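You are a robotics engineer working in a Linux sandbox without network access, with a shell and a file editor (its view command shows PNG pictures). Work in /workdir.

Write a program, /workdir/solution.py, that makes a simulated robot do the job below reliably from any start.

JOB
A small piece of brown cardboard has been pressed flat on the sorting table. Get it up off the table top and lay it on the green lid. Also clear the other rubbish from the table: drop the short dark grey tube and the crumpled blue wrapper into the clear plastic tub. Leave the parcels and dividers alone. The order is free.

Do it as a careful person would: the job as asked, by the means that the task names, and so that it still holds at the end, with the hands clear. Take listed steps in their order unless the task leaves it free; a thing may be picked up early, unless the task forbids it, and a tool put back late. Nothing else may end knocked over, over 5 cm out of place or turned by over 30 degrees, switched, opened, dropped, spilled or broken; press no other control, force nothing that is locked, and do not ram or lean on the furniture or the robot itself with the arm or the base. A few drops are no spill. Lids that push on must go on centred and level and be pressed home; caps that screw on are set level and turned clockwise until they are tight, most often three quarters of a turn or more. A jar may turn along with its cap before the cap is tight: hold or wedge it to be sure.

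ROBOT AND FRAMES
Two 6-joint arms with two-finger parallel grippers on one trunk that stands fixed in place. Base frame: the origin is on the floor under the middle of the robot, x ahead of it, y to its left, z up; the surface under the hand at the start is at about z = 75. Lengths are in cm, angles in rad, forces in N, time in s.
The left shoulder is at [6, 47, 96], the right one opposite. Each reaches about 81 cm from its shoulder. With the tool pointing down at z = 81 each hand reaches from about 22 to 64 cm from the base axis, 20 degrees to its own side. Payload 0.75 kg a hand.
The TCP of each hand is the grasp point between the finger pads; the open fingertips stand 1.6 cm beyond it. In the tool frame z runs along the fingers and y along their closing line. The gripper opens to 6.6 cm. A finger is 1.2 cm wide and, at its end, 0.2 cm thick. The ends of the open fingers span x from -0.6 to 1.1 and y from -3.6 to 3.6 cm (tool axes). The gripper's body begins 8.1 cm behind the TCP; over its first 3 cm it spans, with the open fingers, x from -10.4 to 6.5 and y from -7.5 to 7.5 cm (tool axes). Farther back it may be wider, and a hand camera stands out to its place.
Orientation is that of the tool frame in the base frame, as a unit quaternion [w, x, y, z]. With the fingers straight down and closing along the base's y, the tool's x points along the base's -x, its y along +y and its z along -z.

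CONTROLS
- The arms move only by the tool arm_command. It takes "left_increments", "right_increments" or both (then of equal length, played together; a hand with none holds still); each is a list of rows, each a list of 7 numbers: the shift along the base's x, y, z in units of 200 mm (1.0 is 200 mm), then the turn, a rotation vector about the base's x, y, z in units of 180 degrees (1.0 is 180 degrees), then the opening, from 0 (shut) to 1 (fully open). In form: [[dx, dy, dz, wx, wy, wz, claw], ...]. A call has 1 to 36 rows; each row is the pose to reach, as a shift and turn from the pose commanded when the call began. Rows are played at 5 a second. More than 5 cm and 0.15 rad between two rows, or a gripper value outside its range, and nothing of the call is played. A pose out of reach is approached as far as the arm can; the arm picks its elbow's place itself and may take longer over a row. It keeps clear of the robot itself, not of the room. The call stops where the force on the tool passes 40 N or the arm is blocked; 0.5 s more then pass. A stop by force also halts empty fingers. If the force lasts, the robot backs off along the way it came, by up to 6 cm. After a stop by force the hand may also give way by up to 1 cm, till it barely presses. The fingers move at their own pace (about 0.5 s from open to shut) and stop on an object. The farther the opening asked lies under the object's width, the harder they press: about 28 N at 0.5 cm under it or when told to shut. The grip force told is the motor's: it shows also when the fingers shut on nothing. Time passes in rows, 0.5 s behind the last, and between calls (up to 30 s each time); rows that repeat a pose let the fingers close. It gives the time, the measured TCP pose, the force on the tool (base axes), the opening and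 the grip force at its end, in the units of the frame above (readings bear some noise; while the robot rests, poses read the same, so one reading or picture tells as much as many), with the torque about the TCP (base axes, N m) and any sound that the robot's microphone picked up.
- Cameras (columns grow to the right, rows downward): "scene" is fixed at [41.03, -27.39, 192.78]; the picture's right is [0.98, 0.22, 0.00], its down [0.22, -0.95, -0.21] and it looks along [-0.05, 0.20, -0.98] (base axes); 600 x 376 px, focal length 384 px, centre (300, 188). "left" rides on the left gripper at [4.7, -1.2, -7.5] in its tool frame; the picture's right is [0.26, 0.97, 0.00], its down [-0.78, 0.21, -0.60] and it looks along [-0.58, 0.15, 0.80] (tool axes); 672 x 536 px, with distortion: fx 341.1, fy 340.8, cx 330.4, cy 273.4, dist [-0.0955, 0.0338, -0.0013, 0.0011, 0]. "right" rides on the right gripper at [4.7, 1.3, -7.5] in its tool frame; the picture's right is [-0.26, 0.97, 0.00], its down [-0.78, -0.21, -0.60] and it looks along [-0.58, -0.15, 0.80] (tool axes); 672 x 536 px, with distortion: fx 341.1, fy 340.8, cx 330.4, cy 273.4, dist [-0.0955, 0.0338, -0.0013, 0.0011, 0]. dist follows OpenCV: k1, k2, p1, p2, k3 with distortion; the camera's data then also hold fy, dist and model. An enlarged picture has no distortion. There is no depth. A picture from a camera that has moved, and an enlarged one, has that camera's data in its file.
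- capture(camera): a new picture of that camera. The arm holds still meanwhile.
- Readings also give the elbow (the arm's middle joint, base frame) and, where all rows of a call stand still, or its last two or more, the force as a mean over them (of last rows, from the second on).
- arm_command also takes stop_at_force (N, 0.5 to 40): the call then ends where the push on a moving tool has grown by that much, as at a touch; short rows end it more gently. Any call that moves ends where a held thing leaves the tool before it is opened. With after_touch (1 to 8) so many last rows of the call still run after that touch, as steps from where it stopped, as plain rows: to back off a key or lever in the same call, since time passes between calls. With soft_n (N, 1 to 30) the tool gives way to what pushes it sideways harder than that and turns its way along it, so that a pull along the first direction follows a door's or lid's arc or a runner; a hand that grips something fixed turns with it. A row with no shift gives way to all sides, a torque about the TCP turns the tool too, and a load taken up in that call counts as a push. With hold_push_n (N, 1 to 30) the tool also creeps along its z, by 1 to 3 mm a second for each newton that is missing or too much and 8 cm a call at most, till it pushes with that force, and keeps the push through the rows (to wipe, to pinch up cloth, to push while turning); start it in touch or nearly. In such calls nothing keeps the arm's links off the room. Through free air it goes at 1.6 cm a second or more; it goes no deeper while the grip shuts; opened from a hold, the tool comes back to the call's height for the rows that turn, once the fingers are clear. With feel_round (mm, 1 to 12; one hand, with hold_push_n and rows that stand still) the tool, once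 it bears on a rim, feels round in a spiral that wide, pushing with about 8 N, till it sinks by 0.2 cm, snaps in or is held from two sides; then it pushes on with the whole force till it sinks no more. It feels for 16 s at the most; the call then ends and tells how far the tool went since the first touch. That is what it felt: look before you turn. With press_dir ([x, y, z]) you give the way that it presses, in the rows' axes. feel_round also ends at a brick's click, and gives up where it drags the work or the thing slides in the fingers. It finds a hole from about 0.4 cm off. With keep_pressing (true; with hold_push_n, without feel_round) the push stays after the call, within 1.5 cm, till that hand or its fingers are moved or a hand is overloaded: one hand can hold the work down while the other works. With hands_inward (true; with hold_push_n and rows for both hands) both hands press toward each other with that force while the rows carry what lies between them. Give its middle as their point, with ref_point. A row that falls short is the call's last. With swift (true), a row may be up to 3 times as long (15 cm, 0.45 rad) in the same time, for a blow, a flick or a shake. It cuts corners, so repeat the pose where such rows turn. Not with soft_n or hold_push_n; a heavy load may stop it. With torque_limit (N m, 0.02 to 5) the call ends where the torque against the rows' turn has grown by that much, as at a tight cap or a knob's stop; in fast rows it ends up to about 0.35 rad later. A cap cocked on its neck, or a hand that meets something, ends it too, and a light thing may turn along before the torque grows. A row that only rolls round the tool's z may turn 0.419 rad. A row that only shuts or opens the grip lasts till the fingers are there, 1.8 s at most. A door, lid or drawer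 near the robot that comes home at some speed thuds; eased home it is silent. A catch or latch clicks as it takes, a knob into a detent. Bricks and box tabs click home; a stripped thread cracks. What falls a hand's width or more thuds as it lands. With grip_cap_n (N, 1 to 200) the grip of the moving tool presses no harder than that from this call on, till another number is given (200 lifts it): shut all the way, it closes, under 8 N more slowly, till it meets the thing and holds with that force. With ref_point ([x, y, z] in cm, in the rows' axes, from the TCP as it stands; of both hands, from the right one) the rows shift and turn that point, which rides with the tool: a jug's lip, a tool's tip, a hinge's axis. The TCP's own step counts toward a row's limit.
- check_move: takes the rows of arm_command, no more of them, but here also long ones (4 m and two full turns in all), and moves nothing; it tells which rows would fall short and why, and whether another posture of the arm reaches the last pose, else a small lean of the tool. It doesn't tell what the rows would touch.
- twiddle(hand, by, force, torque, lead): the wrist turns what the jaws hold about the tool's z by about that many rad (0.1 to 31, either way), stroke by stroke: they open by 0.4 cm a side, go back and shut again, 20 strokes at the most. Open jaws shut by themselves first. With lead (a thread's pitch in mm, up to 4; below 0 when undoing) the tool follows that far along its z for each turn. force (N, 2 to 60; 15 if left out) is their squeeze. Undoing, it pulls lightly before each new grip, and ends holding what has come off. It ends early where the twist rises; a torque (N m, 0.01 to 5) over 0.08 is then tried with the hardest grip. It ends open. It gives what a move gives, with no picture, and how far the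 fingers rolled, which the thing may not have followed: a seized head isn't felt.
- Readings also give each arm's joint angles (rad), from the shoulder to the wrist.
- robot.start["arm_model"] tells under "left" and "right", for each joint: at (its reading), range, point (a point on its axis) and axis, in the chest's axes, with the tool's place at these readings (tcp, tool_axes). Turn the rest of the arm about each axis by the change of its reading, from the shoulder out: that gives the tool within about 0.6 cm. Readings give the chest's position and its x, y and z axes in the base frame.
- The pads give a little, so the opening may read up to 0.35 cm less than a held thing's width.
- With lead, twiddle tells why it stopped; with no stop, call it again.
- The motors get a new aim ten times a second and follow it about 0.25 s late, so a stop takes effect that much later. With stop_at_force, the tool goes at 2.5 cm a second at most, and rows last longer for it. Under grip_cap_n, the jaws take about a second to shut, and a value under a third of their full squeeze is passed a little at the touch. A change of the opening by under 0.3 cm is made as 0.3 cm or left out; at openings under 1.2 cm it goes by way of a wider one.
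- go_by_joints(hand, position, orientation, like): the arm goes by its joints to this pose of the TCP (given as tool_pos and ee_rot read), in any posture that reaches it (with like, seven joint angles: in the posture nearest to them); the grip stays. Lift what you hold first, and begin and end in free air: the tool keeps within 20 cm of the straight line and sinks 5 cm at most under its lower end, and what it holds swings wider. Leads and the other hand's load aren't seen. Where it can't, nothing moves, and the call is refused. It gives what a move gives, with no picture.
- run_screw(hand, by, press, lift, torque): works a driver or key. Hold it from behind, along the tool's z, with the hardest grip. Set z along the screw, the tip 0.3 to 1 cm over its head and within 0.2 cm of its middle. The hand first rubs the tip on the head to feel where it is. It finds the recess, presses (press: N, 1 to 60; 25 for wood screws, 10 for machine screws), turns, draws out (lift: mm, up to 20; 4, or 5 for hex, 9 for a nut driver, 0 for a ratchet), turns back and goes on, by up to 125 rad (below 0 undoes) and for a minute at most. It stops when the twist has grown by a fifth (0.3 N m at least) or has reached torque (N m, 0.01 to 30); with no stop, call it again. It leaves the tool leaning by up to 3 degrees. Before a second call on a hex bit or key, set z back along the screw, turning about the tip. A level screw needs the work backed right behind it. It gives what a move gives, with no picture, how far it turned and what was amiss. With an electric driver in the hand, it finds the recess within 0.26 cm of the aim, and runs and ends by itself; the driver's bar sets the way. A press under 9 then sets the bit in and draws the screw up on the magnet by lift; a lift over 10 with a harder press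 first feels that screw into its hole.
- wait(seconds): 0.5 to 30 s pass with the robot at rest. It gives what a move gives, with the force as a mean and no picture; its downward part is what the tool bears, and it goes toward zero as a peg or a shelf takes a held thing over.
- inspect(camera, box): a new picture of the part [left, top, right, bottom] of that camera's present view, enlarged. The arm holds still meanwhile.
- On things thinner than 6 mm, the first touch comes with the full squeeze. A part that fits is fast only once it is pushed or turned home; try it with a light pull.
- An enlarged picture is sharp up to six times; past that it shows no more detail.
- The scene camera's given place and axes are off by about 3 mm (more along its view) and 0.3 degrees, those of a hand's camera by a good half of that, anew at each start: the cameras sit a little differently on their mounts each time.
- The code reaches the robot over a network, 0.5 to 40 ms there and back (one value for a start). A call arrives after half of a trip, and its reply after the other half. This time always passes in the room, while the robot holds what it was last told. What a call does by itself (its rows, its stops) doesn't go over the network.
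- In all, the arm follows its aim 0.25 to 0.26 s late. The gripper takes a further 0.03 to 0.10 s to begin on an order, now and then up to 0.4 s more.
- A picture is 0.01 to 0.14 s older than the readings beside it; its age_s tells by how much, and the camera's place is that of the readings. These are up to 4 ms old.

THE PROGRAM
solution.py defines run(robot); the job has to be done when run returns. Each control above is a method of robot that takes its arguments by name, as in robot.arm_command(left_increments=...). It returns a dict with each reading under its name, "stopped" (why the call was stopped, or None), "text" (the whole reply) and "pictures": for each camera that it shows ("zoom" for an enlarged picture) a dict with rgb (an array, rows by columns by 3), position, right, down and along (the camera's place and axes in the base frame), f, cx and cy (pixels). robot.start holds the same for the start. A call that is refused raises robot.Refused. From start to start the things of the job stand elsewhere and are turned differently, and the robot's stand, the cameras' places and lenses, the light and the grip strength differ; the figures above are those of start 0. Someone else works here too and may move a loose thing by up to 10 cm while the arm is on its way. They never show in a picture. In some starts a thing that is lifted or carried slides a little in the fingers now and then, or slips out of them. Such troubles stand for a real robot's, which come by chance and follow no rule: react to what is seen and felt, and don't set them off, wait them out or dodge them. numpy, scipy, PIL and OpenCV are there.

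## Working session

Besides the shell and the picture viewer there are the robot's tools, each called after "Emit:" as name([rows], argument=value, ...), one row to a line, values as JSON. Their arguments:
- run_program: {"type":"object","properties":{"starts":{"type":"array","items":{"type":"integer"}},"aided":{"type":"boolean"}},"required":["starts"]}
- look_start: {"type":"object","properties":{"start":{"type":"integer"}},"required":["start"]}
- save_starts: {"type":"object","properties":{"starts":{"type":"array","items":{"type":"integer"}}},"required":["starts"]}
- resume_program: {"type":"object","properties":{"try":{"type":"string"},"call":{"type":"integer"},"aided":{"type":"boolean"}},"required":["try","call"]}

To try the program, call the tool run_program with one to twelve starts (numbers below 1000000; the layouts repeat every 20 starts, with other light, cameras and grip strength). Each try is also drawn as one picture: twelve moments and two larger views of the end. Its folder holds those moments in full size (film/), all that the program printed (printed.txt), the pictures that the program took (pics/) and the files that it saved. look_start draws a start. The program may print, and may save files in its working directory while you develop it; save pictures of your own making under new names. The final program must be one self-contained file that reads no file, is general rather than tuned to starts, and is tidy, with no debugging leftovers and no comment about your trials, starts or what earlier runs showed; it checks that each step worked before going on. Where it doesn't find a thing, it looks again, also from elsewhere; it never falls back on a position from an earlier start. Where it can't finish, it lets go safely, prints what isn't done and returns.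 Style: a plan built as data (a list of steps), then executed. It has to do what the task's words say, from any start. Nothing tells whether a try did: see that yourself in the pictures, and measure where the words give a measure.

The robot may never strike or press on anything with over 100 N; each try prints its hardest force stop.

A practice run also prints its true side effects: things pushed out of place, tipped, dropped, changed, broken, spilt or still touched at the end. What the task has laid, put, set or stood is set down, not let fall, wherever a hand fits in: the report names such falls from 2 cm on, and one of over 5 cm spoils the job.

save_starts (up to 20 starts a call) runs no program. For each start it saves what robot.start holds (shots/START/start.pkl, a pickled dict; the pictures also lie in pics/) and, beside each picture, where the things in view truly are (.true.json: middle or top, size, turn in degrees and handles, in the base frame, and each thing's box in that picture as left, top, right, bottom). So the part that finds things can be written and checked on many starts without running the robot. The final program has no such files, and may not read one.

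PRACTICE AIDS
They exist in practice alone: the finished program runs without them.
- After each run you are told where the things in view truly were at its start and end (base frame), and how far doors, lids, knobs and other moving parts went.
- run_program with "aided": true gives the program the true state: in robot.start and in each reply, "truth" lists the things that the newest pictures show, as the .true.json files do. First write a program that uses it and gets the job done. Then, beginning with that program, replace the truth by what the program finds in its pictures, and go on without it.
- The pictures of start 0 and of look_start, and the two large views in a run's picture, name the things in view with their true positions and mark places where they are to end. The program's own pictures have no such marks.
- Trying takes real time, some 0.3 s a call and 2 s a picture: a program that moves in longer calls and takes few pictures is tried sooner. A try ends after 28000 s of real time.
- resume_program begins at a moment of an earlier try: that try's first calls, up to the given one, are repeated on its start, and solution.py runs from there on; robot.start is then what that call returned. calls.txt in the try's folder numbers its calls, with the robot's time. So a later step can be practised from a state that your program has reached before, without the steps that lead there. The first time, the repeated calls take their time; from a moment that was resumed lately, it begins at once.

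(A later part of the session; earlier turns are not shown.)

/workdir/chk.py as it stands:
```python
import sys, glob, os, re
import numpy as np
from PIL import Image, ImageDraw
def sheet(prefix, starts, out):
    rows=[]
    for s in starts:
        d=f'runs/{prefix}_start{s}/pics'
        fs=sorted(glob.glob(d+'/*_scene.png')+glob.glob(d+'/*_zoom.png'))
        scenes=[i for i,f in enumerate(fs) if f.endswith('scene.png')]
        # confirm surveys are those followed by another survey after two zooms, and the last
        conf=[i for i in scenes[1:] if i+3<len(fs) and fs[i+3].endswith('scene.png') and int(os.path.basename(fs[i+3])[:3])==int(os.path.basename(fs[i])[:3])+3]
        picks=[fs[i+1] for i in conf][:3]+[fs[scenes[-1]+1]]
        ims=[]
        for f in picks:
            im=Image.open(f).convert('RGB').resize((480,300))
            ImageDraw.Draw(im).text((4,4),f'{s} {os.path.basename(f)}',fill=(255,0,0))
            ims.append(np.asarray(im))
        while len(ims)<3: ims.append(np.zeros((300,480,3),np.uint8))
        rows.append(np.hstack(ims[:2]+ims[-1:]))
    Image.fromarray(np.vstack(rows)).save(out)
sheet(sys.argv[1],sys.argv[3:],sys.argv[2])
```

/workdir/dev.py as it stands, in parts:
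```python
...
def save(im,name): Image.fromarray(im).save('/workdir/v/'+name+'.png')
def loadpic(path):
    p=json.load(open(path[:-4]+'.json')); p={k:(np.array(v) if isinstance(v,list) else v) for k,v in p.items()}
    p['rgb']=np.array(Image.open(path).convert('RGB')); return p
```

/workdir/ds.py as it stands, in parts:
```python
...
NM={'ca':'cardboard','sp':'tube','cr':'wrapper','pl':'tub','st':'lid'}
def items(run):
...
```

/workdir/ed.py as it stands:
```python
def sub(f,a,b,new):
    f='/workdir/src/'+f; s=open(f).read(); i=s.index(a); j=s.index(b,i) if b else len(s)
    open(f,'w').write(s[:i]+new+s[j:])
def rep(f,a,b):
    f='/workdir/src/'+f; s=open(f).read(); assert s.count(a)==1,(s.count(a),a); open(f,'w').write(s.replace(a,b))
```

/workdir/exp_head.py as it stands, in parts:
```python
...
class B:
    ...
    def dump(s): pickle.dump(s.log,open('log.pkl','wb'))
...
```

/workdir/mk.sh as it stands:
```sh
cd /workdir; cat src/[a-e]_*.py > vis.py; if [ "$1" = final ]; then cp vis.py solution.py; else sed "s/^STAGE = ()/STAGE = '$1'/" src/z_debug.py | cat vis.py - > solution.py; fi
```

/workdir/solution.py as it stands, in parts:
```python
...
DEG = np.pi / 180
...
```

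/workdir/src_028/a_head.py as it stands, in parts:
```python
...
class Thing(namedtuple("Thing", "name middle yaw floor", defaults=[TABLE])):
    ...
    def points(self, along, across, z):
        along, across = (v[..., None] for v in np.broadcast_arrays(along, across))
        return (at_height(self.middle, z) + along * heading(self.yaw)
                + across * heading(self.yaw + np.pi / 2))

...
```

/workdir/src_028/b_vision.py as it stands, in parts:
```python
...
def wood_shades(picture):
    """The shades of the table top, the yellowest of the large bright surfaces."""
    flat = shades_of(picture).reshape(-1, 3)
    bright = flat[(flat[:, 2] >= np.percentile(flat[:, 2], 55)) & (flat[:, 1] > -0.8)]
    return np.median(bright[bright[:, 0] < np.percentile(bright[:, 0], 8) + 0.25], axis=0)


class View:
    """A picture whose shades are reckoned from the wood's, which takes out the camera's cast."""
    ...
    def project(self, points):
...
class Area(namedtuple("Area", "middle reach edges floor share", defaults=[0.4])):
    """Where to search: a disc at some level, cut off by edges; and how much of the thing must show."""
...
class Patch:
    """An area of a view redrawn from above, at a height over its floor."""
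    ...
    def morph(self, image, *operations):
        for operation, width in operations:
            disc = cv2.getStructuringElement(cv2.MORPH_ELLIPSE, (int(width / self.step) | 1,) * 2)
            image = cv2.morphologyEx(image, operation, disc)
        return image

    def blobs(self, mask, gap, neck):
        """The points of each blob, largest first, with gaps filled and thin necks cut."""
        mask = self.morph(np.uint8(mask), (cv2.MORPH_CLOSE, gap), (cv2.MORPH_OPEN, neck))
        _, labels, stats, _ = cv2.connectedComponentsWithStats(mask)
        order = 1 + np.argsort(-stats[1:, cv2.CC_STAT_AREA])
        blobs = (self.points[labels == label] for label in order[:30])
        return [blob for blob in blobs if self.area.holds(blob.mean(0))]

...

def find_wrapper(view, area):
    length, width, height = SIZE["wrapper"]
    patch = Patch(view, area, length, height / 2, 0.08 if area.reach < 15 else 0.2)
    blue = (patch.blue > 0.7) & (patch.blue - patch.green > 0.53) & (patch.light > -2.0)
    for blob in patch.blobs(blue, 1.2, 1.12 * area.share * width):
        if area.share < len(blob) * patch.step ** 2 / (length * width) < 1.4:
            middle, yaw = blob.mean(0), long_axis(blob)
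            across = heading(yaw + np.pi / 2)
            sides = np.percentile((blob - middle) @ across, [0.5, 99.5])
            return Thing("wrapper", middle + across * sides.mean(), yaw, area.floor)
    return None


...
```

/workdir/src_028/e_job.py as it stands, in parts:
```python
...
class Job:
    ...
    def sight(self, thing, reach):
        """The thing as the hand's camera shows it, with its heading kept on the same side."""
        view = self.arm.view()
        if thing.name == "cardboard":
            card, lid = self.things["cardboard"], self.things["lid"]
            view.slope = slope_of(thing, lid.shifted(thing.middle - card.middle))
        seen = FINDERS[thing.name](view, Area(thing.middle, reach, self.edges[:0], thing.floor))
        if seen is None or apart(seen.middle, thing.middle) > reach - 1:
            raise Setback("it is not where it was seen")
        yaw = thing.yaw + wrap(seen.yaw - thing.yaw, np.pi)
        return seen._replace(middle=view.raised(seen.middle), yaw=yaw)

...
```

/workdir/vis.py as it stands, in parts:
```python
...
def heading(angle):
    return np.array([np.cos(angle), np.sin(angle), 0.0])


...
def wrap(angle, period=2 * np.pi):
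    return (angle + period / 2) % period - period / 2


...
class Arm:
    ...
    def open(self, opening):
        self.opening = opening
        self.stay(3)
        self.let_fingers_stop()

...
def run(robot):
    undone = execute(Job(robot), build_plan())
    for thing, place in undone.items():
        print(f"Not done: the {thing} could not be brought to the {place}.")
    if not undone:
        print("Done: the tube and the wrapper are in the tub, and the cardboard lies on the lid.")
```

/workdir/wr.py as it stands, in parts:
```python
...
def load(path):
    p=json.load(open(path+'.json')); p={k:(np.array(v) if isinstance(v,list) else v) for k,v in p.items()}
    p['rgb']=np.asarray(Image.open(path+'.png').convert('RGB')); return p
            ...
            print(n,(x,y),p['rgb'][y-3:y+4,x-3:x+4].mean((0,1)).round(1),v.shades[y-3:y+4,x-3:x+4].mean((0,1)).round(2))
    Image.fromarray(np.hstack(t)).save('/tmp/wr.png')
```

```bash
cd /workdir && python3 - <<'EOF'
from ed import *
rep('b_vision.py','''    blue = (patch.blue > 0.7) & (patch.blue - patch.green > 0.53) & (patch.light > -2.0)
    for blob in patch.blobs(blue, 1.2, 1.12 * area.share * width):
''','''    dark = patch.light < -2.0
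    blue = (patch.blue > 0.7) & (patch.blue - patch.green > 0.53) & ~dark
    folds = dark & patch.morph(np.uint8(blue), (cv2.MORPH_CLOSE, width))  # too dark to show a colour
    for blob in patch.blobs(blue | folds, 1.2, 1.12 * area.share * width):
''')
EOF
cat src/[a-e]_*.py > vis.py
cat > t_wr.py <<'EOF'
from ds import *
import sys,time,json,pickle
import keep_028 as O
from multiprocessing import Pool
cv2.setNumThreads(1)
def unaided(run):
    s=int(run.split('start')[1])%20
    T={}
    for cam in('scene','left','right'):
        for t in json.load(open(f'shots/{s}/pics/000_{cam}.true.json'))['things']:
            if t['name'][:2] in NM and t['name']!='parcel': T[NM[t['name'][:2]]]=(np.array(t['centre']),t['yaw'],t['tilt'])
    wood={c:V.wood_shades(loadpic(f'{run}/pics/000_{c}.png')) for c in('scene','left','right')}
    for p in sorted(glob.glob(run+'/pics/*.png')):
        cam=re.search('(scene|left|right|zoom).png',p).group(1)
        if cam in('left','right') and '000_' not in p: yield p,cam,wood[cam],None,T
def job(run):
    out=[]
    for p,cam,wood,edges,T in (items(run) if int(run[5:8])<25 else unaided(run)):
        if cam=='scene' or 'wrapper' not in T: continue
        c,yaw,tilt=T['wrapper']
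        if c[2]>78 or c[0]>47: continue
        j=json.load(open(p[:-4]+'.json')); ray=c-np.array(j['position']); d=np.linalg.norm(ray)
        if d>30 or abs(ray@j['right'])/d>0.25 or ray@j['along']/d<0.8: continue
        pic=loadpic(p); r=[]
        for M in(O,V):
            t=time.process_time()
            f=M.find_wrapper(M.View(pic,wood),M.Area(c,3.5,np.zeros((0,3)),75.))
            r.append((np.nan,)*4 if f is None else ((f.middle-c)@V.heading(yaw*V.DEG),(f.middle-c)@V.heading(yaw*V.DEG+np.pi/2),V.wrap(f.yaw-yaw*V.DEG,np.pi)/V.DEG,time.process_time()-t))
        out.append((p,d,*r))
    return out
if __name__=='__main__':
    R=sum(Pool(2).map(job,sorted(sum([glob.glob(f'runs/{k}_start*') for k in sys.argv[1:]],[]))),[])
    pickle.dump(R,open('/tmp/wr.pkl','wb'))
    for k,n in((2,'old'),(3,'new')):
        A=np.array([r[k] for r in R]); ok=~np.isnan(A[:,0])
        print(n,len(A),'none',(~ok).sum(),'mean',A[ok].mean(0).round(2),'sd',A[ok].std(0).round(2),'yaw>15',(abs(A[ok,2])>15).sum(),'>25',(abs(A[ok,2])>25).sum())
    for p,d,a,b in R:
        if not (abs(a[2]-b[2])<6 and np.hypot(a[0]-b[0],a[1]-b[1])<0.6 and abs(b[2])<20) and not(np.isnan(a[0]) and np.isnan(b[0])): print(p,round(d,1),np.round(a,1),np.round(b,1))
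EOF
time python3 t_wr.py 009 010 012 019 020 021 022 023 025 026 027 028 | cut -c1-150 | head -70
```

```text
old 483 none 25 mean [-0.98 -0.16  4.47  0.02] sd [0.74 0.54 7.9  0.  ] yaw>15 21 >25 13
new 483 none 22 mean [-0.93 -0.14  4.38  0.04] sd [0.77 0.55 6.69 0.  ] yaw>15 20 >25 6
runs/009_start24/pics/018_left.png 22.0 [ -2.5  -0.8 -64.3   0. ] [ -2.5  -0.8 -64.3   0. ]
runs/009_start27/pics/090_left.png 12.9 [-0.8  0.2 33.3  0. ] [0.1 0.3 5.3 0. ]
runs/019_start108/pics/014_right.png 27.2 [ -0.4  -1.2 -27.7   0. ] [  0.8  -1.8 -23.7   0. ]
runs/019_start113/pics/098_right.png 26.9 [-1.4 -1.  35.5  0. ] [-1.4 -1.  35.5  0. ]
runs/019_start113/pics/138_right.png 27.1 [-1.4 -0.9 35.4  0. ] [-1.4 -0.9 35.4  0. ]
runs/020_start112/pics/060_right.png 28.6 [  0.1   2.1 -18.8   0. ] [  1.1   1.6 -24.3   0. ]
runs/020_start112/pics/063_right.png 28.0 [ -0.3   2.3 -17.    0. ] [  0.7   1.8 -22.9   0. ]
runs/020_start119/pics/014_right.png 25.4 [-2.2  2.  -6.2  0. ] [ 0.1  2.1 -1.   0. ]
runs/020_start119/pics/017_right.png 24.8 [nan nan nan nan] [-0.2  2.  -0.2  0. ]
runs/020_start119/pics/026_right.png 24.6 [nan nan nan nan] [-0.   2.   0.3  0. ]
runs/021_start103/pics/067_left.png 20.1 [-1.4 -0.6  5.   0. ] [-0.1 -0.  25.9  0. ]
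runs/021_start103/pics/069_left.png 14.5 [-1.2 -0.1  2.3  0. ] [-0.   0.4 24.3  0. ]
runs/021_start103/pics/073_left.png 13.7 [-1.3  0.   2.1  0. ] [-0.6  0.3 21.4  0. ]
runs/022_start103/pics/013_left.png 20.4 [-1.3 -0.7  5.   0. ] [-0.7 -0.5 21.   0. ]
runs/022_start103/pics/015_left.png 14.6 [-1.1 -0.3  2.5  0. ] [-0.3 -0.1 17.4  0. ]
runs/023_start134/pics/130_left.png 25.4 [nan nan nan nan] [-3.5  0.4  3.   0. ]
runs/023_start135/pics/015_left.png 24.0 [  0.9  -0.6 -26.9   0. ] [ 2.3 -0.6 16.8  0. ]
runs/026_start213/pics/070_left.png 13.1 [-1.5 -0.1 30.8  0. ] [-0.9 -0.   4.4  0. ]
runs/026_start217/pics/037_left.png 18.2 [ 0.3 -1.  43.5  0. ] [ 0.3 -0.9 41.8  0. ]
runs/026_start217/pics/041_left.png 16.5 [ 0.6 -0.5 48.5  0. ] [ 0.7 -0.4 47.2  0. ]
runs/027_start227/pics/070_left.png 13.0 [-1.2  0.3 38.9  0. ] [-0.1  0.2  4.9  0. ]
runs/027_start229/pics/075_right.png 13.0 [ -2.4  -0.4 -63.    0. ] [-0.7 -0.4  1.1  0. ]
runs/028_start234/pics/083_left.png 12.4 [-1.1  0.2 35.   0. ] [-1.9  0.1  5.9  0. ]
runs/028_start235/pics/015_left.png 23.8 [  1.4  -0.7 -20.9   0. ] [  1.4  -0.7 -20.8   0. ]
runs/028_start235/pics/020_left.png 21.0 [ 0.6 -0.2 26.8  0. ] [ 0.4 -0.3  4.4  0. ]
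real	0m25.256s
user	0m42.814s
sys	0m5.174s
```

```bash
cd /workdir && cat > wr2.py <<'EOF'
from t_wr import *
def tile(p):
    run=p.split('/pics')[0]
    for q,cam,wood,_,T in (items(run) if int(run[5:8])<25 else unaided(run)):
        if q==p: break
    c,yaw,_=T['wrapper']; pic=loadpic(p); v=V.View(pic,wood); a=V.Area(c,3.5,np.zeros((0,3)),75.)
    P=V.Patch(v,a,8.4,2.25,0.08)
    rgb=cv2.remap(np.uint8(255*(pic['rgb']/255.)**.5),np.float32(v.project(P.points)),None,1)
    dark=P.light<-2; blue=(P.blue>.7)&(P.blue-P.green>.53)&~dark
    folds=dark&P.morph(np.uint8(blue),(cv2.MORPH_CLOSE,5.8))
    m=np.uint8(np.dstack([folds*255,dark*90,blue*255]))
    f=V.find_wrapper(v,a)
    px=lambda q:tuple(int(k) for k in (q-P.points[0,0])[:2]/0.08)
    cv2.line(rgb,px(c-5*V.heading(yaw*V.DEG)),px(c+5*V.heading(yaw*V.DEG)),(0,255,0))
    if f: cv2.line(rgb,px(f.middle-5*V.heading(f.yaw)),px(f.middle+5*V.heading(f.yaw)),(255,0,0))
    return np.vstack([rgb,m])
Image.fromarray(np.hstack([tile('runs/'+p.replace(':','/pics/')+'.png') for p in sys.argv[1:]])).save('/tmp/wr.png')
EOF
python3 wr2.py 021_start103:067_left 021_start103:073_left 027_start229:075_right 027_start227:070_left 028_start234:083_left
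```

```text
(no output)
```

View /tmp/wr.png

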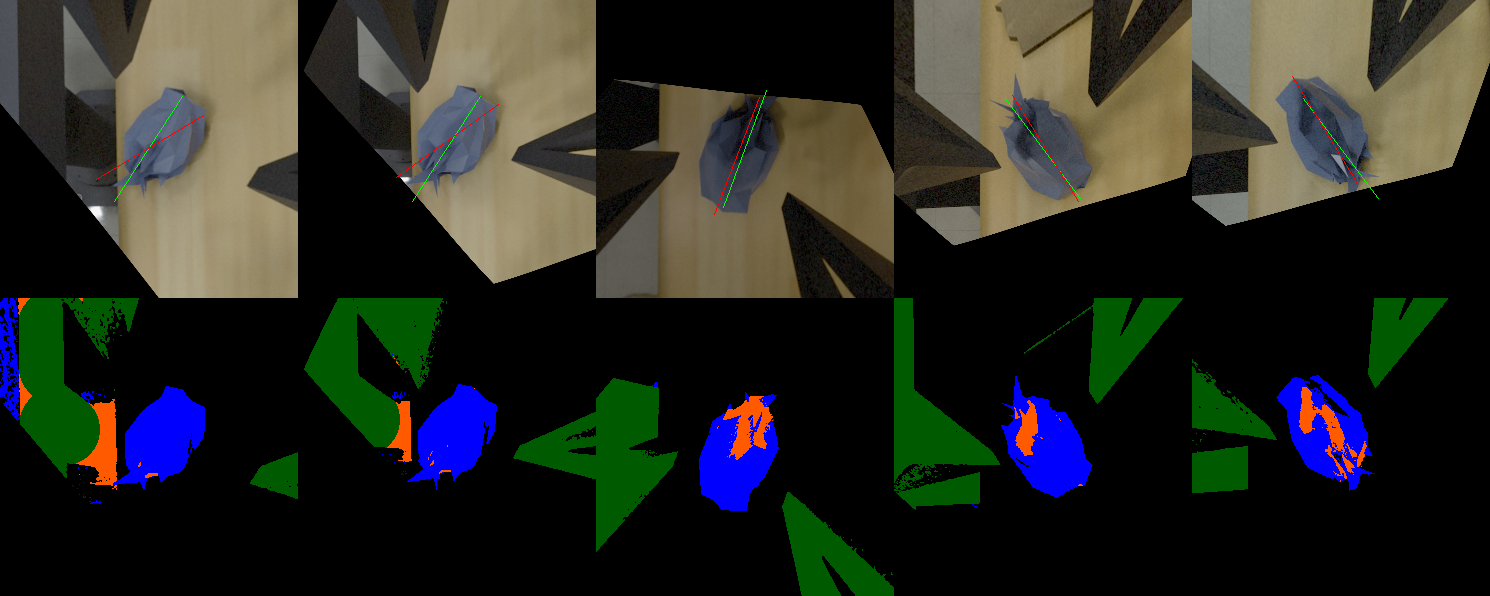

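```bash
cd /workdir && python3 - <<'EOF'
from ed import *
rep('b_vision.py','''    folds = dark & patch.morph(np.uint8(blue), (cv2.MORPH_CLOSE, width))  # too dark to show a colour
''','''    folds = dark & filled_out(blue)  # too dark to show a colour
''')
rep('b_vision.py','''def find_wrapper(view, area):
''','''def filled_out(mask):
    """The mask with each of its connected parts made convex."""
    filled = np.uint8(mask)
    for outline in cv2.findContours(np.uint8(mask), cv2.RETR_EXTERNAL, cv2.CHAIN_APPROX_SIMPLE)[0]:
        cv2.fillConvexPoly(filled, cv2.convexHull(outline), 1)
    return filled > 0


def find_wrapper(view, area):
''')
EOF
cat src/[a-e]_*.py > vis.py
python3 t_wr.py 009 010 012 019 020 021 022 023 025 026 027 028 | cut -c1-150 | head -70
echo NEW; python3 t_det.py wrapper 019 020 021 022 023; cp vis.py /tmp/vis_new.py; cp keep_028.py vis.py; echo OLD; python3 t_det.py wrapper 019 020 021 022 023; cp /tmp/vis_new.py vis.py
```

```text
old 483 none 25 mean [-0.98 -0.16  4.47  0.02] sd [0.74 0.54 7.9  0.  ] yaw>15 21 >25 13
new 483 none 22 mean [-0.95 -0.14  4.    0.02] sd [0.76 0.55 6.52 0.  ] yaw>15 15 >25 6
runs/009_start24/pics/018_left.png 22.0 [ -2.5  -0.8 -64.3   0. ] [ -2.5  -0.8 -63.7   0. ]
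runs/009_start27/pics/090_left.png 12.9 [-0.8  0.2 33.3  0. ] [0.1 0.3 5.3 0. ]
runs/019_start108/pics/014_right.png 27.2 [ -0.4  -1.2 -27.7   0. ] [  0.8  -1.8 -23.6   0. ]
runs/019_start113/pics/098_right.png 26.9 [-1.4 -1.  35.5  0. ] [-1.4 -1.  35.7  0. ]
runs/019_start113/pics/138_right.png 27.1 [-1.4 -0.9 35.4  0. ] [-1.4 -0.9 35.4  0. ]
runs/020_start112/pics/060_right.png 28.6 [  0.1   2.1 -18.8   0. ] [  1.1   1.6 -24.3   0. ]
runs/020_start112/pics/063_right.png 28.0 [ -0.3   2.3 -17.    0. ] [  0.7   1.8 -22.8   0. ]
runs/020_start119/pics/014_right.png 25.4 [-2.2  2.  -6.2  0. ] [-0.   2.1 -1.3  0. ]
runs/020_start119/pics/017_right.png 24.8 [nan nan nan nan] [-0.2  2.  -0.3  0. ]
runs/020_start119/pics/026_right.png 24.6 [nan nan nan nan] [-0.1  2.   0.1  0. ]
runs/023_start134/pics/130_left.png 25.4 [nan nan nan nan] [-3.5  0.4  3.   0. ]
runs/023_start135/pics/015_left.png 24.0 [  0.9  -0.6 -26.9   0. ] [  1.   -0.6 -25.2   0. ]
runs/026_start213/pics/070_left.png 13.1 [-1.5 -0.1 30.8  0. ] [-0.9 -0.   4.4  0. ]
runs/026_start217/pics/037_left.png 18.2 [ 0.3 -1.  43.5  0. ] [ 0.4 -0.9 40.6  0. ]
runs/026_start217/pics/041_left.png 16.5 [ 0.6 -0.5 48.5  0. ] [ 0.7 -0.3 44.5  0. ]
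runs/027_start227/pics/070_left.png 13.0 [-1.2  0.3 38.9  0. ] [-0.1  0.2  4.9  0. ]
runs/027_start229/pics/075_right.png 13.0 [ -2.4  -0.4 -63.    0. ] [-0.9 -0.4  1.8  0. ]
runs/028_start234/pics/083_left.png 12.4 [-1.1  0.2 35.   0. ] [-1.9  0.1  5.9  0. ]
runs/028_start235/pics/015_left.png 23.8 [  1.4  -0.7 -20.9   0. ] [  1.4  -0.7 -20.2   0. ]
runs/028_start235/pics/020_left.png 21.0 [ 0.6 -0.2 26.8  0. ] [ 0.5 -0.3  5.7  0. ]
NEW
zoom  91 none 2 far 0 cpu 0.02
zoom in tub 27 none 3 far 0 cpu 0.02
scene  73 none 0 far 0 cpu 0.02
scene in tub 29 none 5 far 0 cpu 0.02
OLD
zoom  91 none 2 far 0 cpu 0.02
zoom in tub 27 none 3 far 0 cpu 0.02
scene  73 none 0 far 0 cpu 0.03
scene in tub 29 none 5 far 0 cpu 0.03
```

```bash
cd /workdir && python3 - <<'EOF'
from ed import *
rep('e_job.py','''        """The thing as the hand's camera shows it, with its heading kept on the same side."""
''','''        """The thing as the hand's camera shows it; a short reach lets its heading change only a little."""
''')
rep('e_job.py','''        yaw = thing.yaw + wrap(seen.yaw - thing.yaw, np.pi)
''','''        leeway = 7 * DEG * reach
        yaw = thing.yaw + np.clip(wrap(seen.yaw - thing.yaw, np.pi), -leeway, leeway)
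''')
EOF
sh mk.sh final; diff keep_028.py solution.py; awk 'length>110' solution.py; python3 -c "import solution"
```

```text
377a378,385
> def filled_out(mask):
>     """The mask with each of its connected parts made convex."""
>     filled = np.uint8(mask)
>     for outline in cv2.findContours(np.uint8(mask), cv2.RETR_EXTERNAL, cv2.CHAIN_APPROX_SIMPLE)[0]:
>         cv2.fillConvexPoly(filled, cv2.convexHull(outline), 1)
>     return filled > 0
> 
> 
381,382c389,392
<     blue = (patch.blue > 0.7) & (patch.blue - patch.green > 0.53) & (patch.light > -2.0)
<     for blob in patch.blobs(blue, 1.2, 1.12 * area.share * width):
---
>     dark = patch.light < -2.0
>     blue = (patch.blue > 0.7) & (patch.blue - patch.green > 0.53) & ~dark
>     folds = dark & filled_out(blue)  # too dark to show a colour
>     for blob in patch.blobs(blue | folds, 1.2, 1.12 * area.share * width):
909c919
<         """The thing as the hand's camera shows it, with its heading kept on the same side."""
---
>         """The thing as the hand's camera shows it; a short reach lets its heading change only a little."""
917c927,928
<         yaw = thing.yaw + wrap(seen.yaw - thing.yaw, np.pi)
---
>         leeway = 7 * DEG * reach
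>         yaw = thing.yaw + np.clip(wrap(seen.yaw - thing.yaw, np.pi), -leeway, leeway)
```

Emit:
run_program(starts=[229,240,241,242,243,244,245,246,247,248,249])

```text
start 229: the program ran to its end; ended at 193 s after 155 calls; force stops 0; side effects: none; picture: runs/029_start229/film.png
truly, at the start (base frame, cm): cardboard scrap middle [26.6, -29.3, 75.2], turned -123.0 degrees; storage bin lid middle [52.0, -34.7, 75.8], turned -17.0 degrees; spent roll core middle [38.0, 12.0, 75.8], turned -60.0 degrees; plastic tub middle [60.9, -0.6, 81.2], turned -13.0 degrees; crumpled wrapper middle [29.2, 1.1, 77.2], turned -70.0 degrees
truly, at the end (base frame, cm): cardboard scrap middle [51.6, -35.3, 76.9], turned -126.0 degrees; storage bin lid middle [52.7, -35.1, 75.8], turned -17.0 degrees; spent roll core middle [61.2, -4.2, 76.2], turned 137.0 degrees; plastic tub middle [60.9, -0.6, 81.2], turned -13.0 degrees; crumpled wrapper middle [58.6, 0.2, 77.7], turned -107.0 degrees; parcel middle [59.9, 66.3, 88.1], turned -85.0 degrees; parcel middle [58.2, 65.4, 79.5], turned -92.0 degrees
Done: the tube and the wrapper are in the tub, and the cardboard lies on the lid.

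start 240: the program ran to its end; ended at 201 s after 162 calls; force stops 0; side effects: none; picture: runs/029_start240/film.png
truly, at the start (base frame, cm): cardboard scrap middle [30.1, -14.2, 75.2], turned -157.0 degrees; storage bin lid middle [55.2, -20.3, 75.8], turned -170.0 degrees; spent roll core middle [43.0, 27.0, 75.8], turned -60.0 degrees; plastic tub middle [61.0, 18.4, 81.2], turned 109.0 degrees; crumpled wrapper middle [31.0, 2.1, 77.2], turned -169.0 degrees
truly, at the end (base frame, cm): cardboard scrap middle [52.5, -20.6, 76.9], turned -163.0 degrees; storage bin lid middle [55.4, -20.6, 75.8], turned -170.0 degrees; spent roll core middle [65.1, 16.4, 76.2], turned -78.0 degrees; plastic tub middle [61.0, 18.4, 81.2], turned 109.0 degrees; crumpled wrapper middle [63.3, 19.4, 77.3], turned -170.0 degrees
cardboard, line_up: it is not where it was seen
Done: the tube and the wrapper are in the tub, and the cardboard lies on the lid.

start 241: the program ran to its end; ended at 205 s after 158 calls; force stops 0; side effects: none; picture: runs/029_start241/film.png
truly, at the start (base frame, cm): cardboard scrap middle [26.2, -29.9, 75.2], turned -108.0 degrees; storage bin lid middle [56.4, -29.0, 75.8], turned -10.0 degrees; spent roll core middle [33.0, 17.0, 75.8], turned -60.0 degrees; plastic tub middle [53.1, 12.1, 81.2], turned -113.0 degrees; crumpled wrapper middle [24.1, -6.5, 77.2], turned 149.0 degrees
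truly, at the end (base frame, cm): cardboard scrap middle [56.2, -29.5, 76.9], turned -102.0 degrees; storage bin lid middle [56.7, -29.0, 75.8], turned -10.0 degrees; spent roll core middle [54.7, 9.6, 76.2], turned 105.0 degrees; plastic tub middle [53.1, 12.2, 81.2], turned -113.0 degrees; crumpled wrapper middle [52.1, 13.1, 77.6], turned 174.0 degrees; parcel middle [55.4, 69.5, 96.5], turned -96.0 degrees; parcel middle [54.9, 71.3, 88.1], turned -85.0 degrees; parcel middle [53.2, 70.4, 79.5], turned -92.0 degrees
cardboard, line_up: it is not where it was seen
Done: the tube and the wrapper are in the tub, and the cardboard lies on the lid.

start 242: the program ran to its end; ended at 181 s after 149 calls; force stops 0; side effects: none; picture: runs/029_start242/film.png
truly, at the start (base frame, cm): cardboard scrap middle [29.8, -19.0, 75.2], turned 55.0 degrees; storage bin lid middle [62.1, -28.5, 75.8], turned -152.0 degrees; spent roll core middle [38.0, 22.0, 75.8], turned -60.0 degrees; plastic tub middle [56.1, 13.4, 81.2], turned 153.0 degrees; crumpled wrapper middle [28.0, 5.4, 77.2], turned 111.0 degrees
truly, at the end (base frame, cm): cardboard scrap middle [58.0, -29.5, 76.9], turned 53.0 degrees; storage bin lid middle [62.7, -28.9, 75.8], turned -152.0 degrees; spent roll core middle [55.7, 9.5, 76.2], turned 60.0 degrees; plastic tub middle [56.1, 13.4, 81.2], turned 153.0 degrees; crumpled wrapper middle [58.1, 13.9, 77.9], turned -95.0 degrees; parcel middle [60.1, 72.2, 114.4], turned -97.0 degrees; parcel middle [60.9, 73.9, 105.4], turned -86.0 degrees; parcel middle [60.4, 74.6, 96.5], turned -96.0 degrees
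Done: the tube and the wrapper are in the tub, and the cardboard lies on the lid.

start 243: the program ran to its end; ended at 179 s after 149 calls; force stops 0; side effects: none; picture: runs/029_start243/film.png
truly, at the start (base frame, cm): cardboard scrap middle [34.1, -21.4, 75.2], turned -173.0 degrees; storage bin lid middle [62.2, -26.3, 75.8], turned -65.0 degrees; spent roll core middle [38.0, 22.0, 75.8], turned -60.0 degrees; plastic tub middle [58.0, 6.4, 81.2], turned -113.0 degrees; crumpled wrapper middle [25.7, 9.4, 77.2], turned 123.0 degrees
truly, at the end (base frame, cm): cardboard scrap middle [56.1, -28.7, 76.9], turned -172.0 degrees; storage bin lid middle [62.3, -26.1, 75.8], turned -65.0 degrees; spent roll core middle [52.9, 5.6, 76.2], turned 90.0 degrees; plastic tub middle [58.0, 6.4, 81.2], turned -114.0 degrees; crumpled wrapper middle [61.1, 5.5, 77.6], turned -160.0 degrees; parcel middle [60.1, 72.2, 114.4], turned -97.0 degrees; parcel middle [60.9, 73.9, 105.4], turned -86.0 degrees; parcel middle [60.4, 74.6, 96.5], turned -96.0 degrees
Done: the tube and the wrapper are in the tub, and the cardboard lies on the lid.

start 244: the program ran to its end; ended at 182 s after 146 calls; force stops 0; side effects: none; picture: runs/029_start244/film.png
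truly, at the start (base frame, cm): cardboard scrap middle [32.6, -26.6, 75.2], turned 18.0 degrees; storage bin lid middle [60.6, -22.7, 75.8], turned -69.0 degrees; spent roll core middle [38.0, 22.0, 75.8], turned -60.0 degrees; plastic tub middle [53.6, 16.0, 81.2], turned 145.0 degrees; crumpled wrapper middle [28.9, 19.3, 77.2], turned 100.0 degrees
truly, at the end (base frame, cm): cardboard scrap middle [54.7, -24.7, 76.9], turned 18.0 degrees; storage bin lid middle [60.8, -22.5, 75.8], turned -69.0 degrees; spent roll core middle [49.0, 16.2, 76.2], turned 144.0 degrees; plastic tub middle [53.6, 16.0, 81.2], turned 144.0 degrees; crumpled wrapper middle [54.2, 15.7, 77.3], turned 75.0 degrees
Done: the tube and the wrapper are in the tub, and the cardboard lies on the lid.

start 245: the program ran to its end; ended at 202 s after 162 calls; force stops 0; side effects: none; picture: runs/029_start245/film.png
truly, at the start (base frame, cm): cardboard scrap middle [30.5, -11.6, 75.2], turned 18.0 degrees; storage bin lid middle [56.6, -24.5, 75.8], turned 167.0 degrees; spent roll core middle [43.0, 27.0, 75.8], turned -60.0 degrees; plastic tub middle [59.7, 13.9, 81.2], turned 124.0 degrees; crumpled wrapper middle [34.2, -0.3, 77.2], turned -83.0 degrees
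truly, at the end (base frame, cm): cardboard scrap middle [53.4, -23.7, 76.9], turned 20.0 degrees; storage bin lid middle [56.3, -24.0, 75.8], turned 167.0 degrees; spent roll core middle [61.7, 18.3, 76.2], turned 98.0 degrees; plastic tub middle [59.7, 13.9, 81.2], turned 124.0 degrees; crumpled wrapper middle [60.1, 13.7, 77.6], turned 36.0 degrees
tube, line_up: it is not where it was seen
Done: the tube and the wrapper are in the tub, and the cardboard lies on the lid.

start 246: the program ran to its end; ended at 191 s after 151 calls; force stops 0; side effects: none; picture: runs/029_start246/film.png
truly, at the start (base frame, cm): cardboard scrap middle [30.5, -9.1, 75.2], turned 54.0 degrees; storage bin lid middle [58.5, -23.7, 75.8], turned -61.0 degrees; spent roll core middle [38.0, 17.0, 75.8], turned -60.0 degrees; plastic tub middle [63.9, 8.2, 81.2], turned 76.0 degrees; crumpled wrapper middle [27.2, 5.7, 77.2], turned -53.0 degrees
truly, at the end (base frame, cm): cardboard scrap middle [55.5, -26.0, 76.9], turned 54.0 degrees; storage bin lid middle [59.2, -24.0, 75.8], turned -60.0 degrees; spent roll core middle [69.1, 3.8, 78.2], turned -106.0 degrees; plastic tub middle [63.9, 8.3, 81.2], turned 76.0 degrees; crumpled wrapper middle [62.8, 8.0, 77.3], turned -165.0 degrees
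Done: the tube and the wrapper are in the tub, and the cardboard lies on the lid.

start 247: the program ran to its end; ended at 190 s after 146 calls; force stops 0; side effects: none; picture: runs/029_start247/film.png
truly, at the start (base frame, cm): cardboard scrap middle [27.5, -10.6, 75.2], turned 140.0 degrees; storage bin lid middle [61.3, -23.4, 75.8], turned -11.0 degrees; spent roll core middle [38.0, 12.0, 75.8], turned -60.0 degrees; plastic tub middle [60.0, 10.4, 81.2], turned 136.0 degrees; crumpled wrapper middle [27.8, 1.9, 77.2], turned -127.0 degrees
truly, at the end (base frame, cm): cardboard scrap middle [55.1, -24.5, 76.9], turned 141.0 degrees; storage bin lid middle [61.0, -23.9, 75.8], turned -11.0 degrees; spent roll core middle [61.5, 15.2, 76.2], turned 175.0 degrees; plastic tub middle [60.0, 10.4, 81.2], turned 136.0 degrees; crumpled wrapper middle [60.9, 8.3, 77.6], turned 43.0 degrees
Done: the tube and the wrapper are in the tub, and the cardboard lies on the lid.

start 248: the program ran to its end; ended at 177 s after 146 calls; force stops 0; side effects: none; picture: runs/029_start248/film.png
truly, at the start (base frame, cm): cardboard scrap middle [26.4, -6.2, 75.2], turned 81.0 degrees; storage bin lid middle [58.2, -23.9, 75.8], turned 130.0 degrees; spent roll core middle [33.0, 22.0, 75.8], turned -60.0 degrees; plastic tub middle [54.2, 19.2, 81.2], turned 105.0 degrees; crumpled wrapper middle [36.7, 11.4, 77.2], turned -86.0 degrees
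truly, at the end (base frame, cm): cardboard scrap middle [55.3, -24.3, 76.9], turned 81.0 degrees; storage bin lid middle [58.3, -23.9, 75.8], turned 130.0 degrees; plastic tub middle [54.2, 19.2, 81.2], turned 105.0 degrees; crumpled wrapper middle [56.5, 21.3, 78.7], turned 29.0 degrees; parcel middle [55.1, 72.2, 114.4], turned -97.0 degrees; parcel middle [55.9, 73.9, 105.4], turned -86.0 degrees; parcel middle [55.4, 74.5, 96.5], turned -96.0 degrees; parcel middle [54.9, 76.3, 88.1], turned -85.0 degrees
Done: the tube and the wrapper are in the tub, and the cardboard lies on the lid.

start 249: the program ran to its end; ended at 188 s after 152 calls; force stops 0; side effects: none; picture: runs/029_start249/film.png
truly, at the start (base frame, cm): cardboard scrap middle [26.6, -29.3, 75.2], turned -123.0 degrees; storage bin lid middle [52.0, -34.7, 75.8], turned -17.0 degrees; spent roll core middle [38.0, 12.0, 75.8], turned -60.0 degrees; plastic tub middle [60.9, -0.6, 81.2], turned -13.0 degrees; crumpled wrapper middle [29.2, 1.1, 77.2], turned -70.0 degrees
truly, at the end (base frame, cm): cardboard scrap middle [51.8, -35.4, 76.9], turned -124.0 degrees; storage bin lid middle [52.8, -35.0, 75.8], turned -17.0 degrees; spent roll core middle [57.3, 1.2, 76.2], turned 167.0 degrees; plastic tub middle [60.9, -0.6, 81.2], turned -13.0 degrees; crumpled wrapper middle [61.2, 1.1, 77.6], turned -124.0 degrees; parcel middle [58.2, 65.4, 79.5], turned -92.0 degrees
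Done: the tube and the wrapper are in the tub, and the cardboard lies on the lid.
```

Emit:
run_program(starts=[250,251,252,253,254,255,256,257,258,259])

```text
start 250: the program ran to its end; ended at 192 s after 150 calls; force stops 0; side effects: none; picture: runs/030_start250/film.png
truly, at the start (base frame, cm): cardboard scrap middle [30.7, -19.2, 75.2], turned 130.0 degrees; storage bin lid middle [62.1, -15.2, 75.8], turned -18.0 degrees; spent roll core middle [43.0, 27.0, 75.8], turned -60.0 degrees; plastic tub middle [62.2, 14.5, 81.2], turned 88.0 degrees; crumpled wrapper middle [32.9, 8.0, 77.2], turned 113.0 degrees
truly, at the end (base frame, cm): cardboard scrap middle [54.5, -21.0, 76.9], turned 131.0 degrees; storage bin lid middle [62.1, -15.2, 75.8], turned -18.0 degrees; spent roll core middle [63.0, 11.0, 76.2], turned -90.0 degrees; plastic tub middle [62.2, 14.5, 81.2], turned 88.0 degrees; crumpled wrapper middle [64.7, 15.6, 78.1], turned 148.0 degrees
Done: the tube and the wrapper are in the tub, and the cardboard lies on the lid.

start 251: the program ran to its end; ended at 241 s after 185 calls; force stops 0; side effects: none; picture: runs/030_start251/film.png
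truly, at the start (base frame, cm): cardboard scrap middle [26.0, -26.8, 75.2], turned -90.0 degrees; storage bin lid middle [62.8, -29.2, 75.8], turned 116.0 degrees; spent roll core middle [38.0, 22.0, 75.8], turned -60.0 degrees; plastic tub middle [56.8, 17.5, 81.2], turned 12.0 degrees; crumpled wrapper middle [38.7, 13.4, 77.2], turned 165.0 degrees
truly, at the end (base frame, cm): cardboard scrap middle [57.2, -31.6, 76.9], turned -96.0 degrees; storage bin lid middle [63.0, -29.2, 75.8], turned 116.0 degrees; spent roll core middle [60.2, 20.3, 76.2], turned 12.0 degrees; plastic tub middle [56.8, 17.5, 81.2], turned 12.0 degrees; crumpled wrapper middle [57.1, 18.3, 77.6], turned -61.0 degrees; parcel middle [60.1, 72.2, 114.4], turned -97.0 degrees; parcel middle [60.9, 73.9, 105.4], turned -86.0 degrees; parcel middle [60.4, 74.5, 96.5], turned -96.0 degrees
cardboard, take: stopped in row 7 (right hand): the held thing left the tool; the commanded pose is now the measured one
Done: the tube and the wrapper are in the tub, and the cardboard lies on the lid.

start 252: the program ran to its end; ended at 229 s after 180 calls; force stops 0; side effects: none; picture: runs/030_start252/film.png
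truly, at the start (base frame, cm): cardboard scrap middle [24.0, -14.1, 75.2], turned -90.0 degrees; storage bin lid middle [58.8, -28.9, 75.8], turned -29.0 degrees; spent roll core middle [38.0, 22.0, 75.8], turned -60.0 degrees; plastic tub middle [64.3, 13.4, 81.2], turned 160.0 degrees; crumpled wrapper middle [36.3, 6.7, 77.2], turned -85.0 degrees
truly, at the end (base frame, cm): cardboard scrap middle [56.8, -27.9, 76.9], turned -90.0 degrees; storage bin lid middle [58.7, -28.9, 75.8], turned -29.0 degrees; spent roll core middle [63.5, 9.5, 76.2], turned -29.0 degrees; plastic tub middle [64.3, 13.4, 81.2], turned 160.0 degrees; crumpled wrapper middle [65.7, 15.5, 77.5], turned 62.0 degrees; parcel middle [60.9, 73.9, 105.4], turned -86.0 degrees; parcel middle [60.4, 74.5, 96.5], turned -96.0 degrees
Done: the tube and the wrapper are in the tub, and the cardboard lies on the lid.

start 253: the program ran to its end; ended at 247 s after 191 calls; force stops 0; side effects: none; picture: runs/030_start253/film.png
truly, at the start (base frame, cm): cardboard scrap middle [24.0, -3.4, 75.2], turned -87.0 degrees; storage bin lid middle [49.3, -23.1, 75.8], turned -102.0 degrees; spent roll core middle [33.0, 22.0, 75.8], turned -60.0 degrees; plastic tub middle [54.7, 13.0, 81.2], turned 1.0 degrees; crumpled wrapper middle [40.9, 2.7, 77.2], turned -5.0 degrees
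truly, at the end (base frame, cm): cardboard scrap middle [49.9, -23.5, 76.9], turned -87.0 degrees; storage bin lid middle [50.0, -23.0, 75.8], turned -102.0 degrees; spent roll core middle [54.8, 9.0, 76.2], turned -96.0 degrees; plastic tub middle [54.7, 13.0, 81.2], turned 1.0 degrees; crumpled wrapper middle [54.9, 14.4, 77.3], turned 101.0 degrees
Done: the tube and the wrapper are in the tub, and the cardboard lies on the lid.

start 254: the program ran to its end; ended at 198 s after 159 calls; force stops 0; side effects: none; picture: runs/030_start254/film.png
truly, at the start (base frame, cm): cardboard scrap middle [27.7, -22.2, 75.2], turned 0.0 degrees; storage bin lid middle [55.1, -19.4, 75.8], turned -20.0 degrees; spent roll core middle [38.0, 22.0, 75.8], turned -60.0 degrees; plastic tub middle [65.0, 13.8, 81.2], turned -124.0 degrees; crumpled wrapper middle [29.2, 0.6, 77.2], turned 53.0 degrees
truly, at the end (base frame, cm): cardboard scrap middle [54.2, -21.2, 76.9], turned 3.0 degrees; storage bin lid middle [55.2, -19.3, 75.8], turned -20.0 degrees; spent roll core middle [63.8, 13.6, 76.2], turned -103.0 degrees; plastic tub middle [65.0, 13.8, 81.2], turned -124.0 degrees; crumpled wrapper middle [64.8, 16.2, 78.3], turned 139.0 degrees; parcel middle [60.1, 72.2, 114.4], turned -97.0 degrees; parcel middle [60.9, 73.9, 105.4], turned -86.0 degrees; parcel middle [60.4, 74.6, 96.5], turned -96.0 degrees
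cardboard, line_up: it shifted while the hand came down
Done: the tube and the wrapper are in the tub, and the cardboard lies on the lid.

start 255: the program ran to its end; ended at 213 s after 174 calls; force stops 0; side effects: none; picture: runs/030_start255/film.png
truly, at the start (base frame, cm): cardboard scrap middle [27.1, -19.0, 75.2], turned 58.0 degrees; storage bin lid middle [55.4, -41.7, 75.8], turned -108.0 degrees; spent roll core middle [38.0, 12.0, 75.8], turned -60.0 degrees; plastic tub middle [52.4, 11.5, 81.2], turned -125.0 degrees; crumpled wrapper middle [26.9, -1.5, 77.2], turned -75.0 degrees
truly, at the end (base frame, cm): cardboard scrap middle [55.1, -42.3, 76.9], turned 59.0 degrees; storage bin lid middle [55.7, -41.8, 75.8], turned -108.0 degrees; plastic tub middle [52.4, 11.5, 81.2], turned -125.0 degrees; crumpled wrapper middle [53.1, 12.3, 77.6], turned -18.0 degrees; parcel middle [60.1, 62.2, 114.4], turned -97.0 degrees; parcel middle [60.9, 63.9, 105.4], turned -86.0 degrees; parcel middle [60.4, 64.5, 96.5], turned -96.0 degrees; parcel middle [59.9, 66.3, 88.1], turned -85.0 degrees; parcel middle [58.2, 65.4, 79.5], turned -92.0 degrees
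cardboard, take: stopped in row 7 (right hand): the held thing left the tool; the commanded pose is now the measured one
Done: the tube and the wrapper are in the tub, and the cardboard lies on the lid.

start 256: the program ran to its end; ended at 213 s after 166 calls; force stops 0; side effects: none; picture: runs/030_start256/film.png
truly, at the start (base frame, cm): cardboard scrap middle [28.9, -16.2, 75.2], turned 146.0 degrees; storage bin lid middle [61.0, -22.2, 75.8], turned 92.0 degrees; spent roll core middle [38.0, 17.0, 75.8], turned -60.0 degrees; plastic tub middle [52.2, 7.1, 81.2], turned 152.0 degrees; crumpled wrapper middle [32.4, -2.8, 77.2], turned -115.0 degrees
truly, at the end (base frame, cm): cardboard scrap middle [54.9, -23.5, 76.9], turned 145.0 degrees; storage bin lid middle [61.2, -22.1, 75.8], turned 92.0 degrees; spent roll core middle [47.8, 4.4, 76.2], turned 175.0 degrees; plastic tub middle [52.2, 7.1, 81.2], turned 152.0 degrees; crumpled wrapper middle [54.0, 8.6, 77.3], turned -151.0 degrees
tube, line_up: it is not where it was seen
Done: the tube and the wrapper are in the tub, and the cardboard lies on the lid.

start 257: the program ran to its end; ended at 186 s after 150 calls; force stops 0; side effects: none; picture: runs/030_start257/film.png
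truly, at the start (base frame, cm): cardboard scrap middle [30.7, -27.2, 75.2], turned 110.0 degrees; storage bin lid middle [63.6, -26.8, 75.8], turned -56.0 degrees; spent roll core middle [38.0, 17.0, 75.8], turned -60.0 degrees; plastic tub middle [56.5, 8.4, 81.2], turned -98.0 degrees; crumpled wrapper middle [29.0, 7.0, 77.2], turned 124.0 degrees
truly, at the end (base frame, cm): cardboard scrap middle [56.7, -27.7, 76.9], turned 108.0 degrees; storage bin lid middle [63.1, -27.0, 75.8], turned -55.0 degrees; spent roll core middle [59.4, 11.1, 76.2], turned 27.0 degrees; plastic tub middle [56.5, 8.4, 81.2], turned -98.0 degrees; crumpled wrapper middle [57.0, 7.3, 77.3], turned 145.0 degrees; parcel middle [60.1, 67.2, 114.4], turned -97.0 degrees; parcel middle [60.9, 68.9, 105.4], turned -86.0 degrees; parcel middle [60.4, 69.5, 96.5], turned -96.0 degrees; parcel middle [59.9, 71.3, 88.1], turned -85.0 degrees
Done: the tube and the wrapper are in the tub, and the cardboard lies on the lid.

start 258: the program ran to its end; ended at 180 s after 145 calls; force stops 0; side effects: none; picture: runs/030_start258/film.png
truly, at the start (base frame, cm): cardboard scrap middle [24.6, -17.7, 75.2], turned 137.0 degrees; storage bin lid middle [57.1, -27.0, 75.8], turned -39.0 degrees; spent roll core middle [33.0, 17.0, 75.8], turned -60.0 degrees; plastic tub middle [52.8, 14.3, 81.2], turned -69.0 degrees; crumpled wrapper middle [24.2, 0.9, 77.2], turned 55.0 degrees
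truly, at the end (base frame, cm): cardboard scrap middle [53.4, -26.9, 76.9], turned 138.0 degrees; storage bin lid middle [56.7, -27.5, 75.8], turned -39.0 degrees; spent roll core middle [52.4, 17.8, 76.2], turned -66.0 degrees; plastic tub middle [52.8, 14.3, 81.2], turned -70.0 degrees; crumpled wrapper middle [54.8, 14.0, 77.6], turned -171.0 degrees; parcel middle [55.1, 67.2, 114.4], turned -97.0 degrees; parcel middle [55.9, 68.9, 105.4], turned -86.0 degrees; parcel middle [55.4, 69.6, 96.5], turned -96.0 degrees; parcel middle [54.9, 71.3, 88.1], turned -85.0 degrees; parcel middle [53.2, 70.4, 79.5], turned -92.0 degrees
Done: the tube and the wrapper are in the tub, and the cardboard lies on the lid.

start 259: the program ran to its end; ended at 196 s after 150 calls; force stops 0; side effects: none; picture: runs/030_start259/film.png
truly, at the start (base frame, cm): cardboard scrap middle [32.0, -13.8, 75.2], turned 112.0 degrees; storage bin lid middle [64.4, -26.5, 75.8], turned 54.0 degrees; spent roll core middle [43.0, 27.0, 75.8], turned -60.0 degrees; plastic tub middle [60.3, 26.6, 81.2], turned -94.0 degrees; crumpled wrapper middle [31.6, 4.4, 77.2], turned -92.0 degrees
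truly, at the end (base frame, cm): cardboard scrap middle [56.3, -28.1, 76.9], turned 112.0 degrees; storage bin lid middle [64.3, -26.7, 75.8], turned 53.0 degrees; plastic tub middle [60.3, 26.7, 81.2], turned -93.0 degrees; crumpled wrapper middle [60.3, 27.3, 77.3], turned 3.0 degrees
Done: the tube and the wrapper are in the tub, and the cardboard lies on the lid.
```

```bash
cd /workdir && python3 chk.py 029 /tmp/chk6.png 246 248
```

```text
(no output)
```

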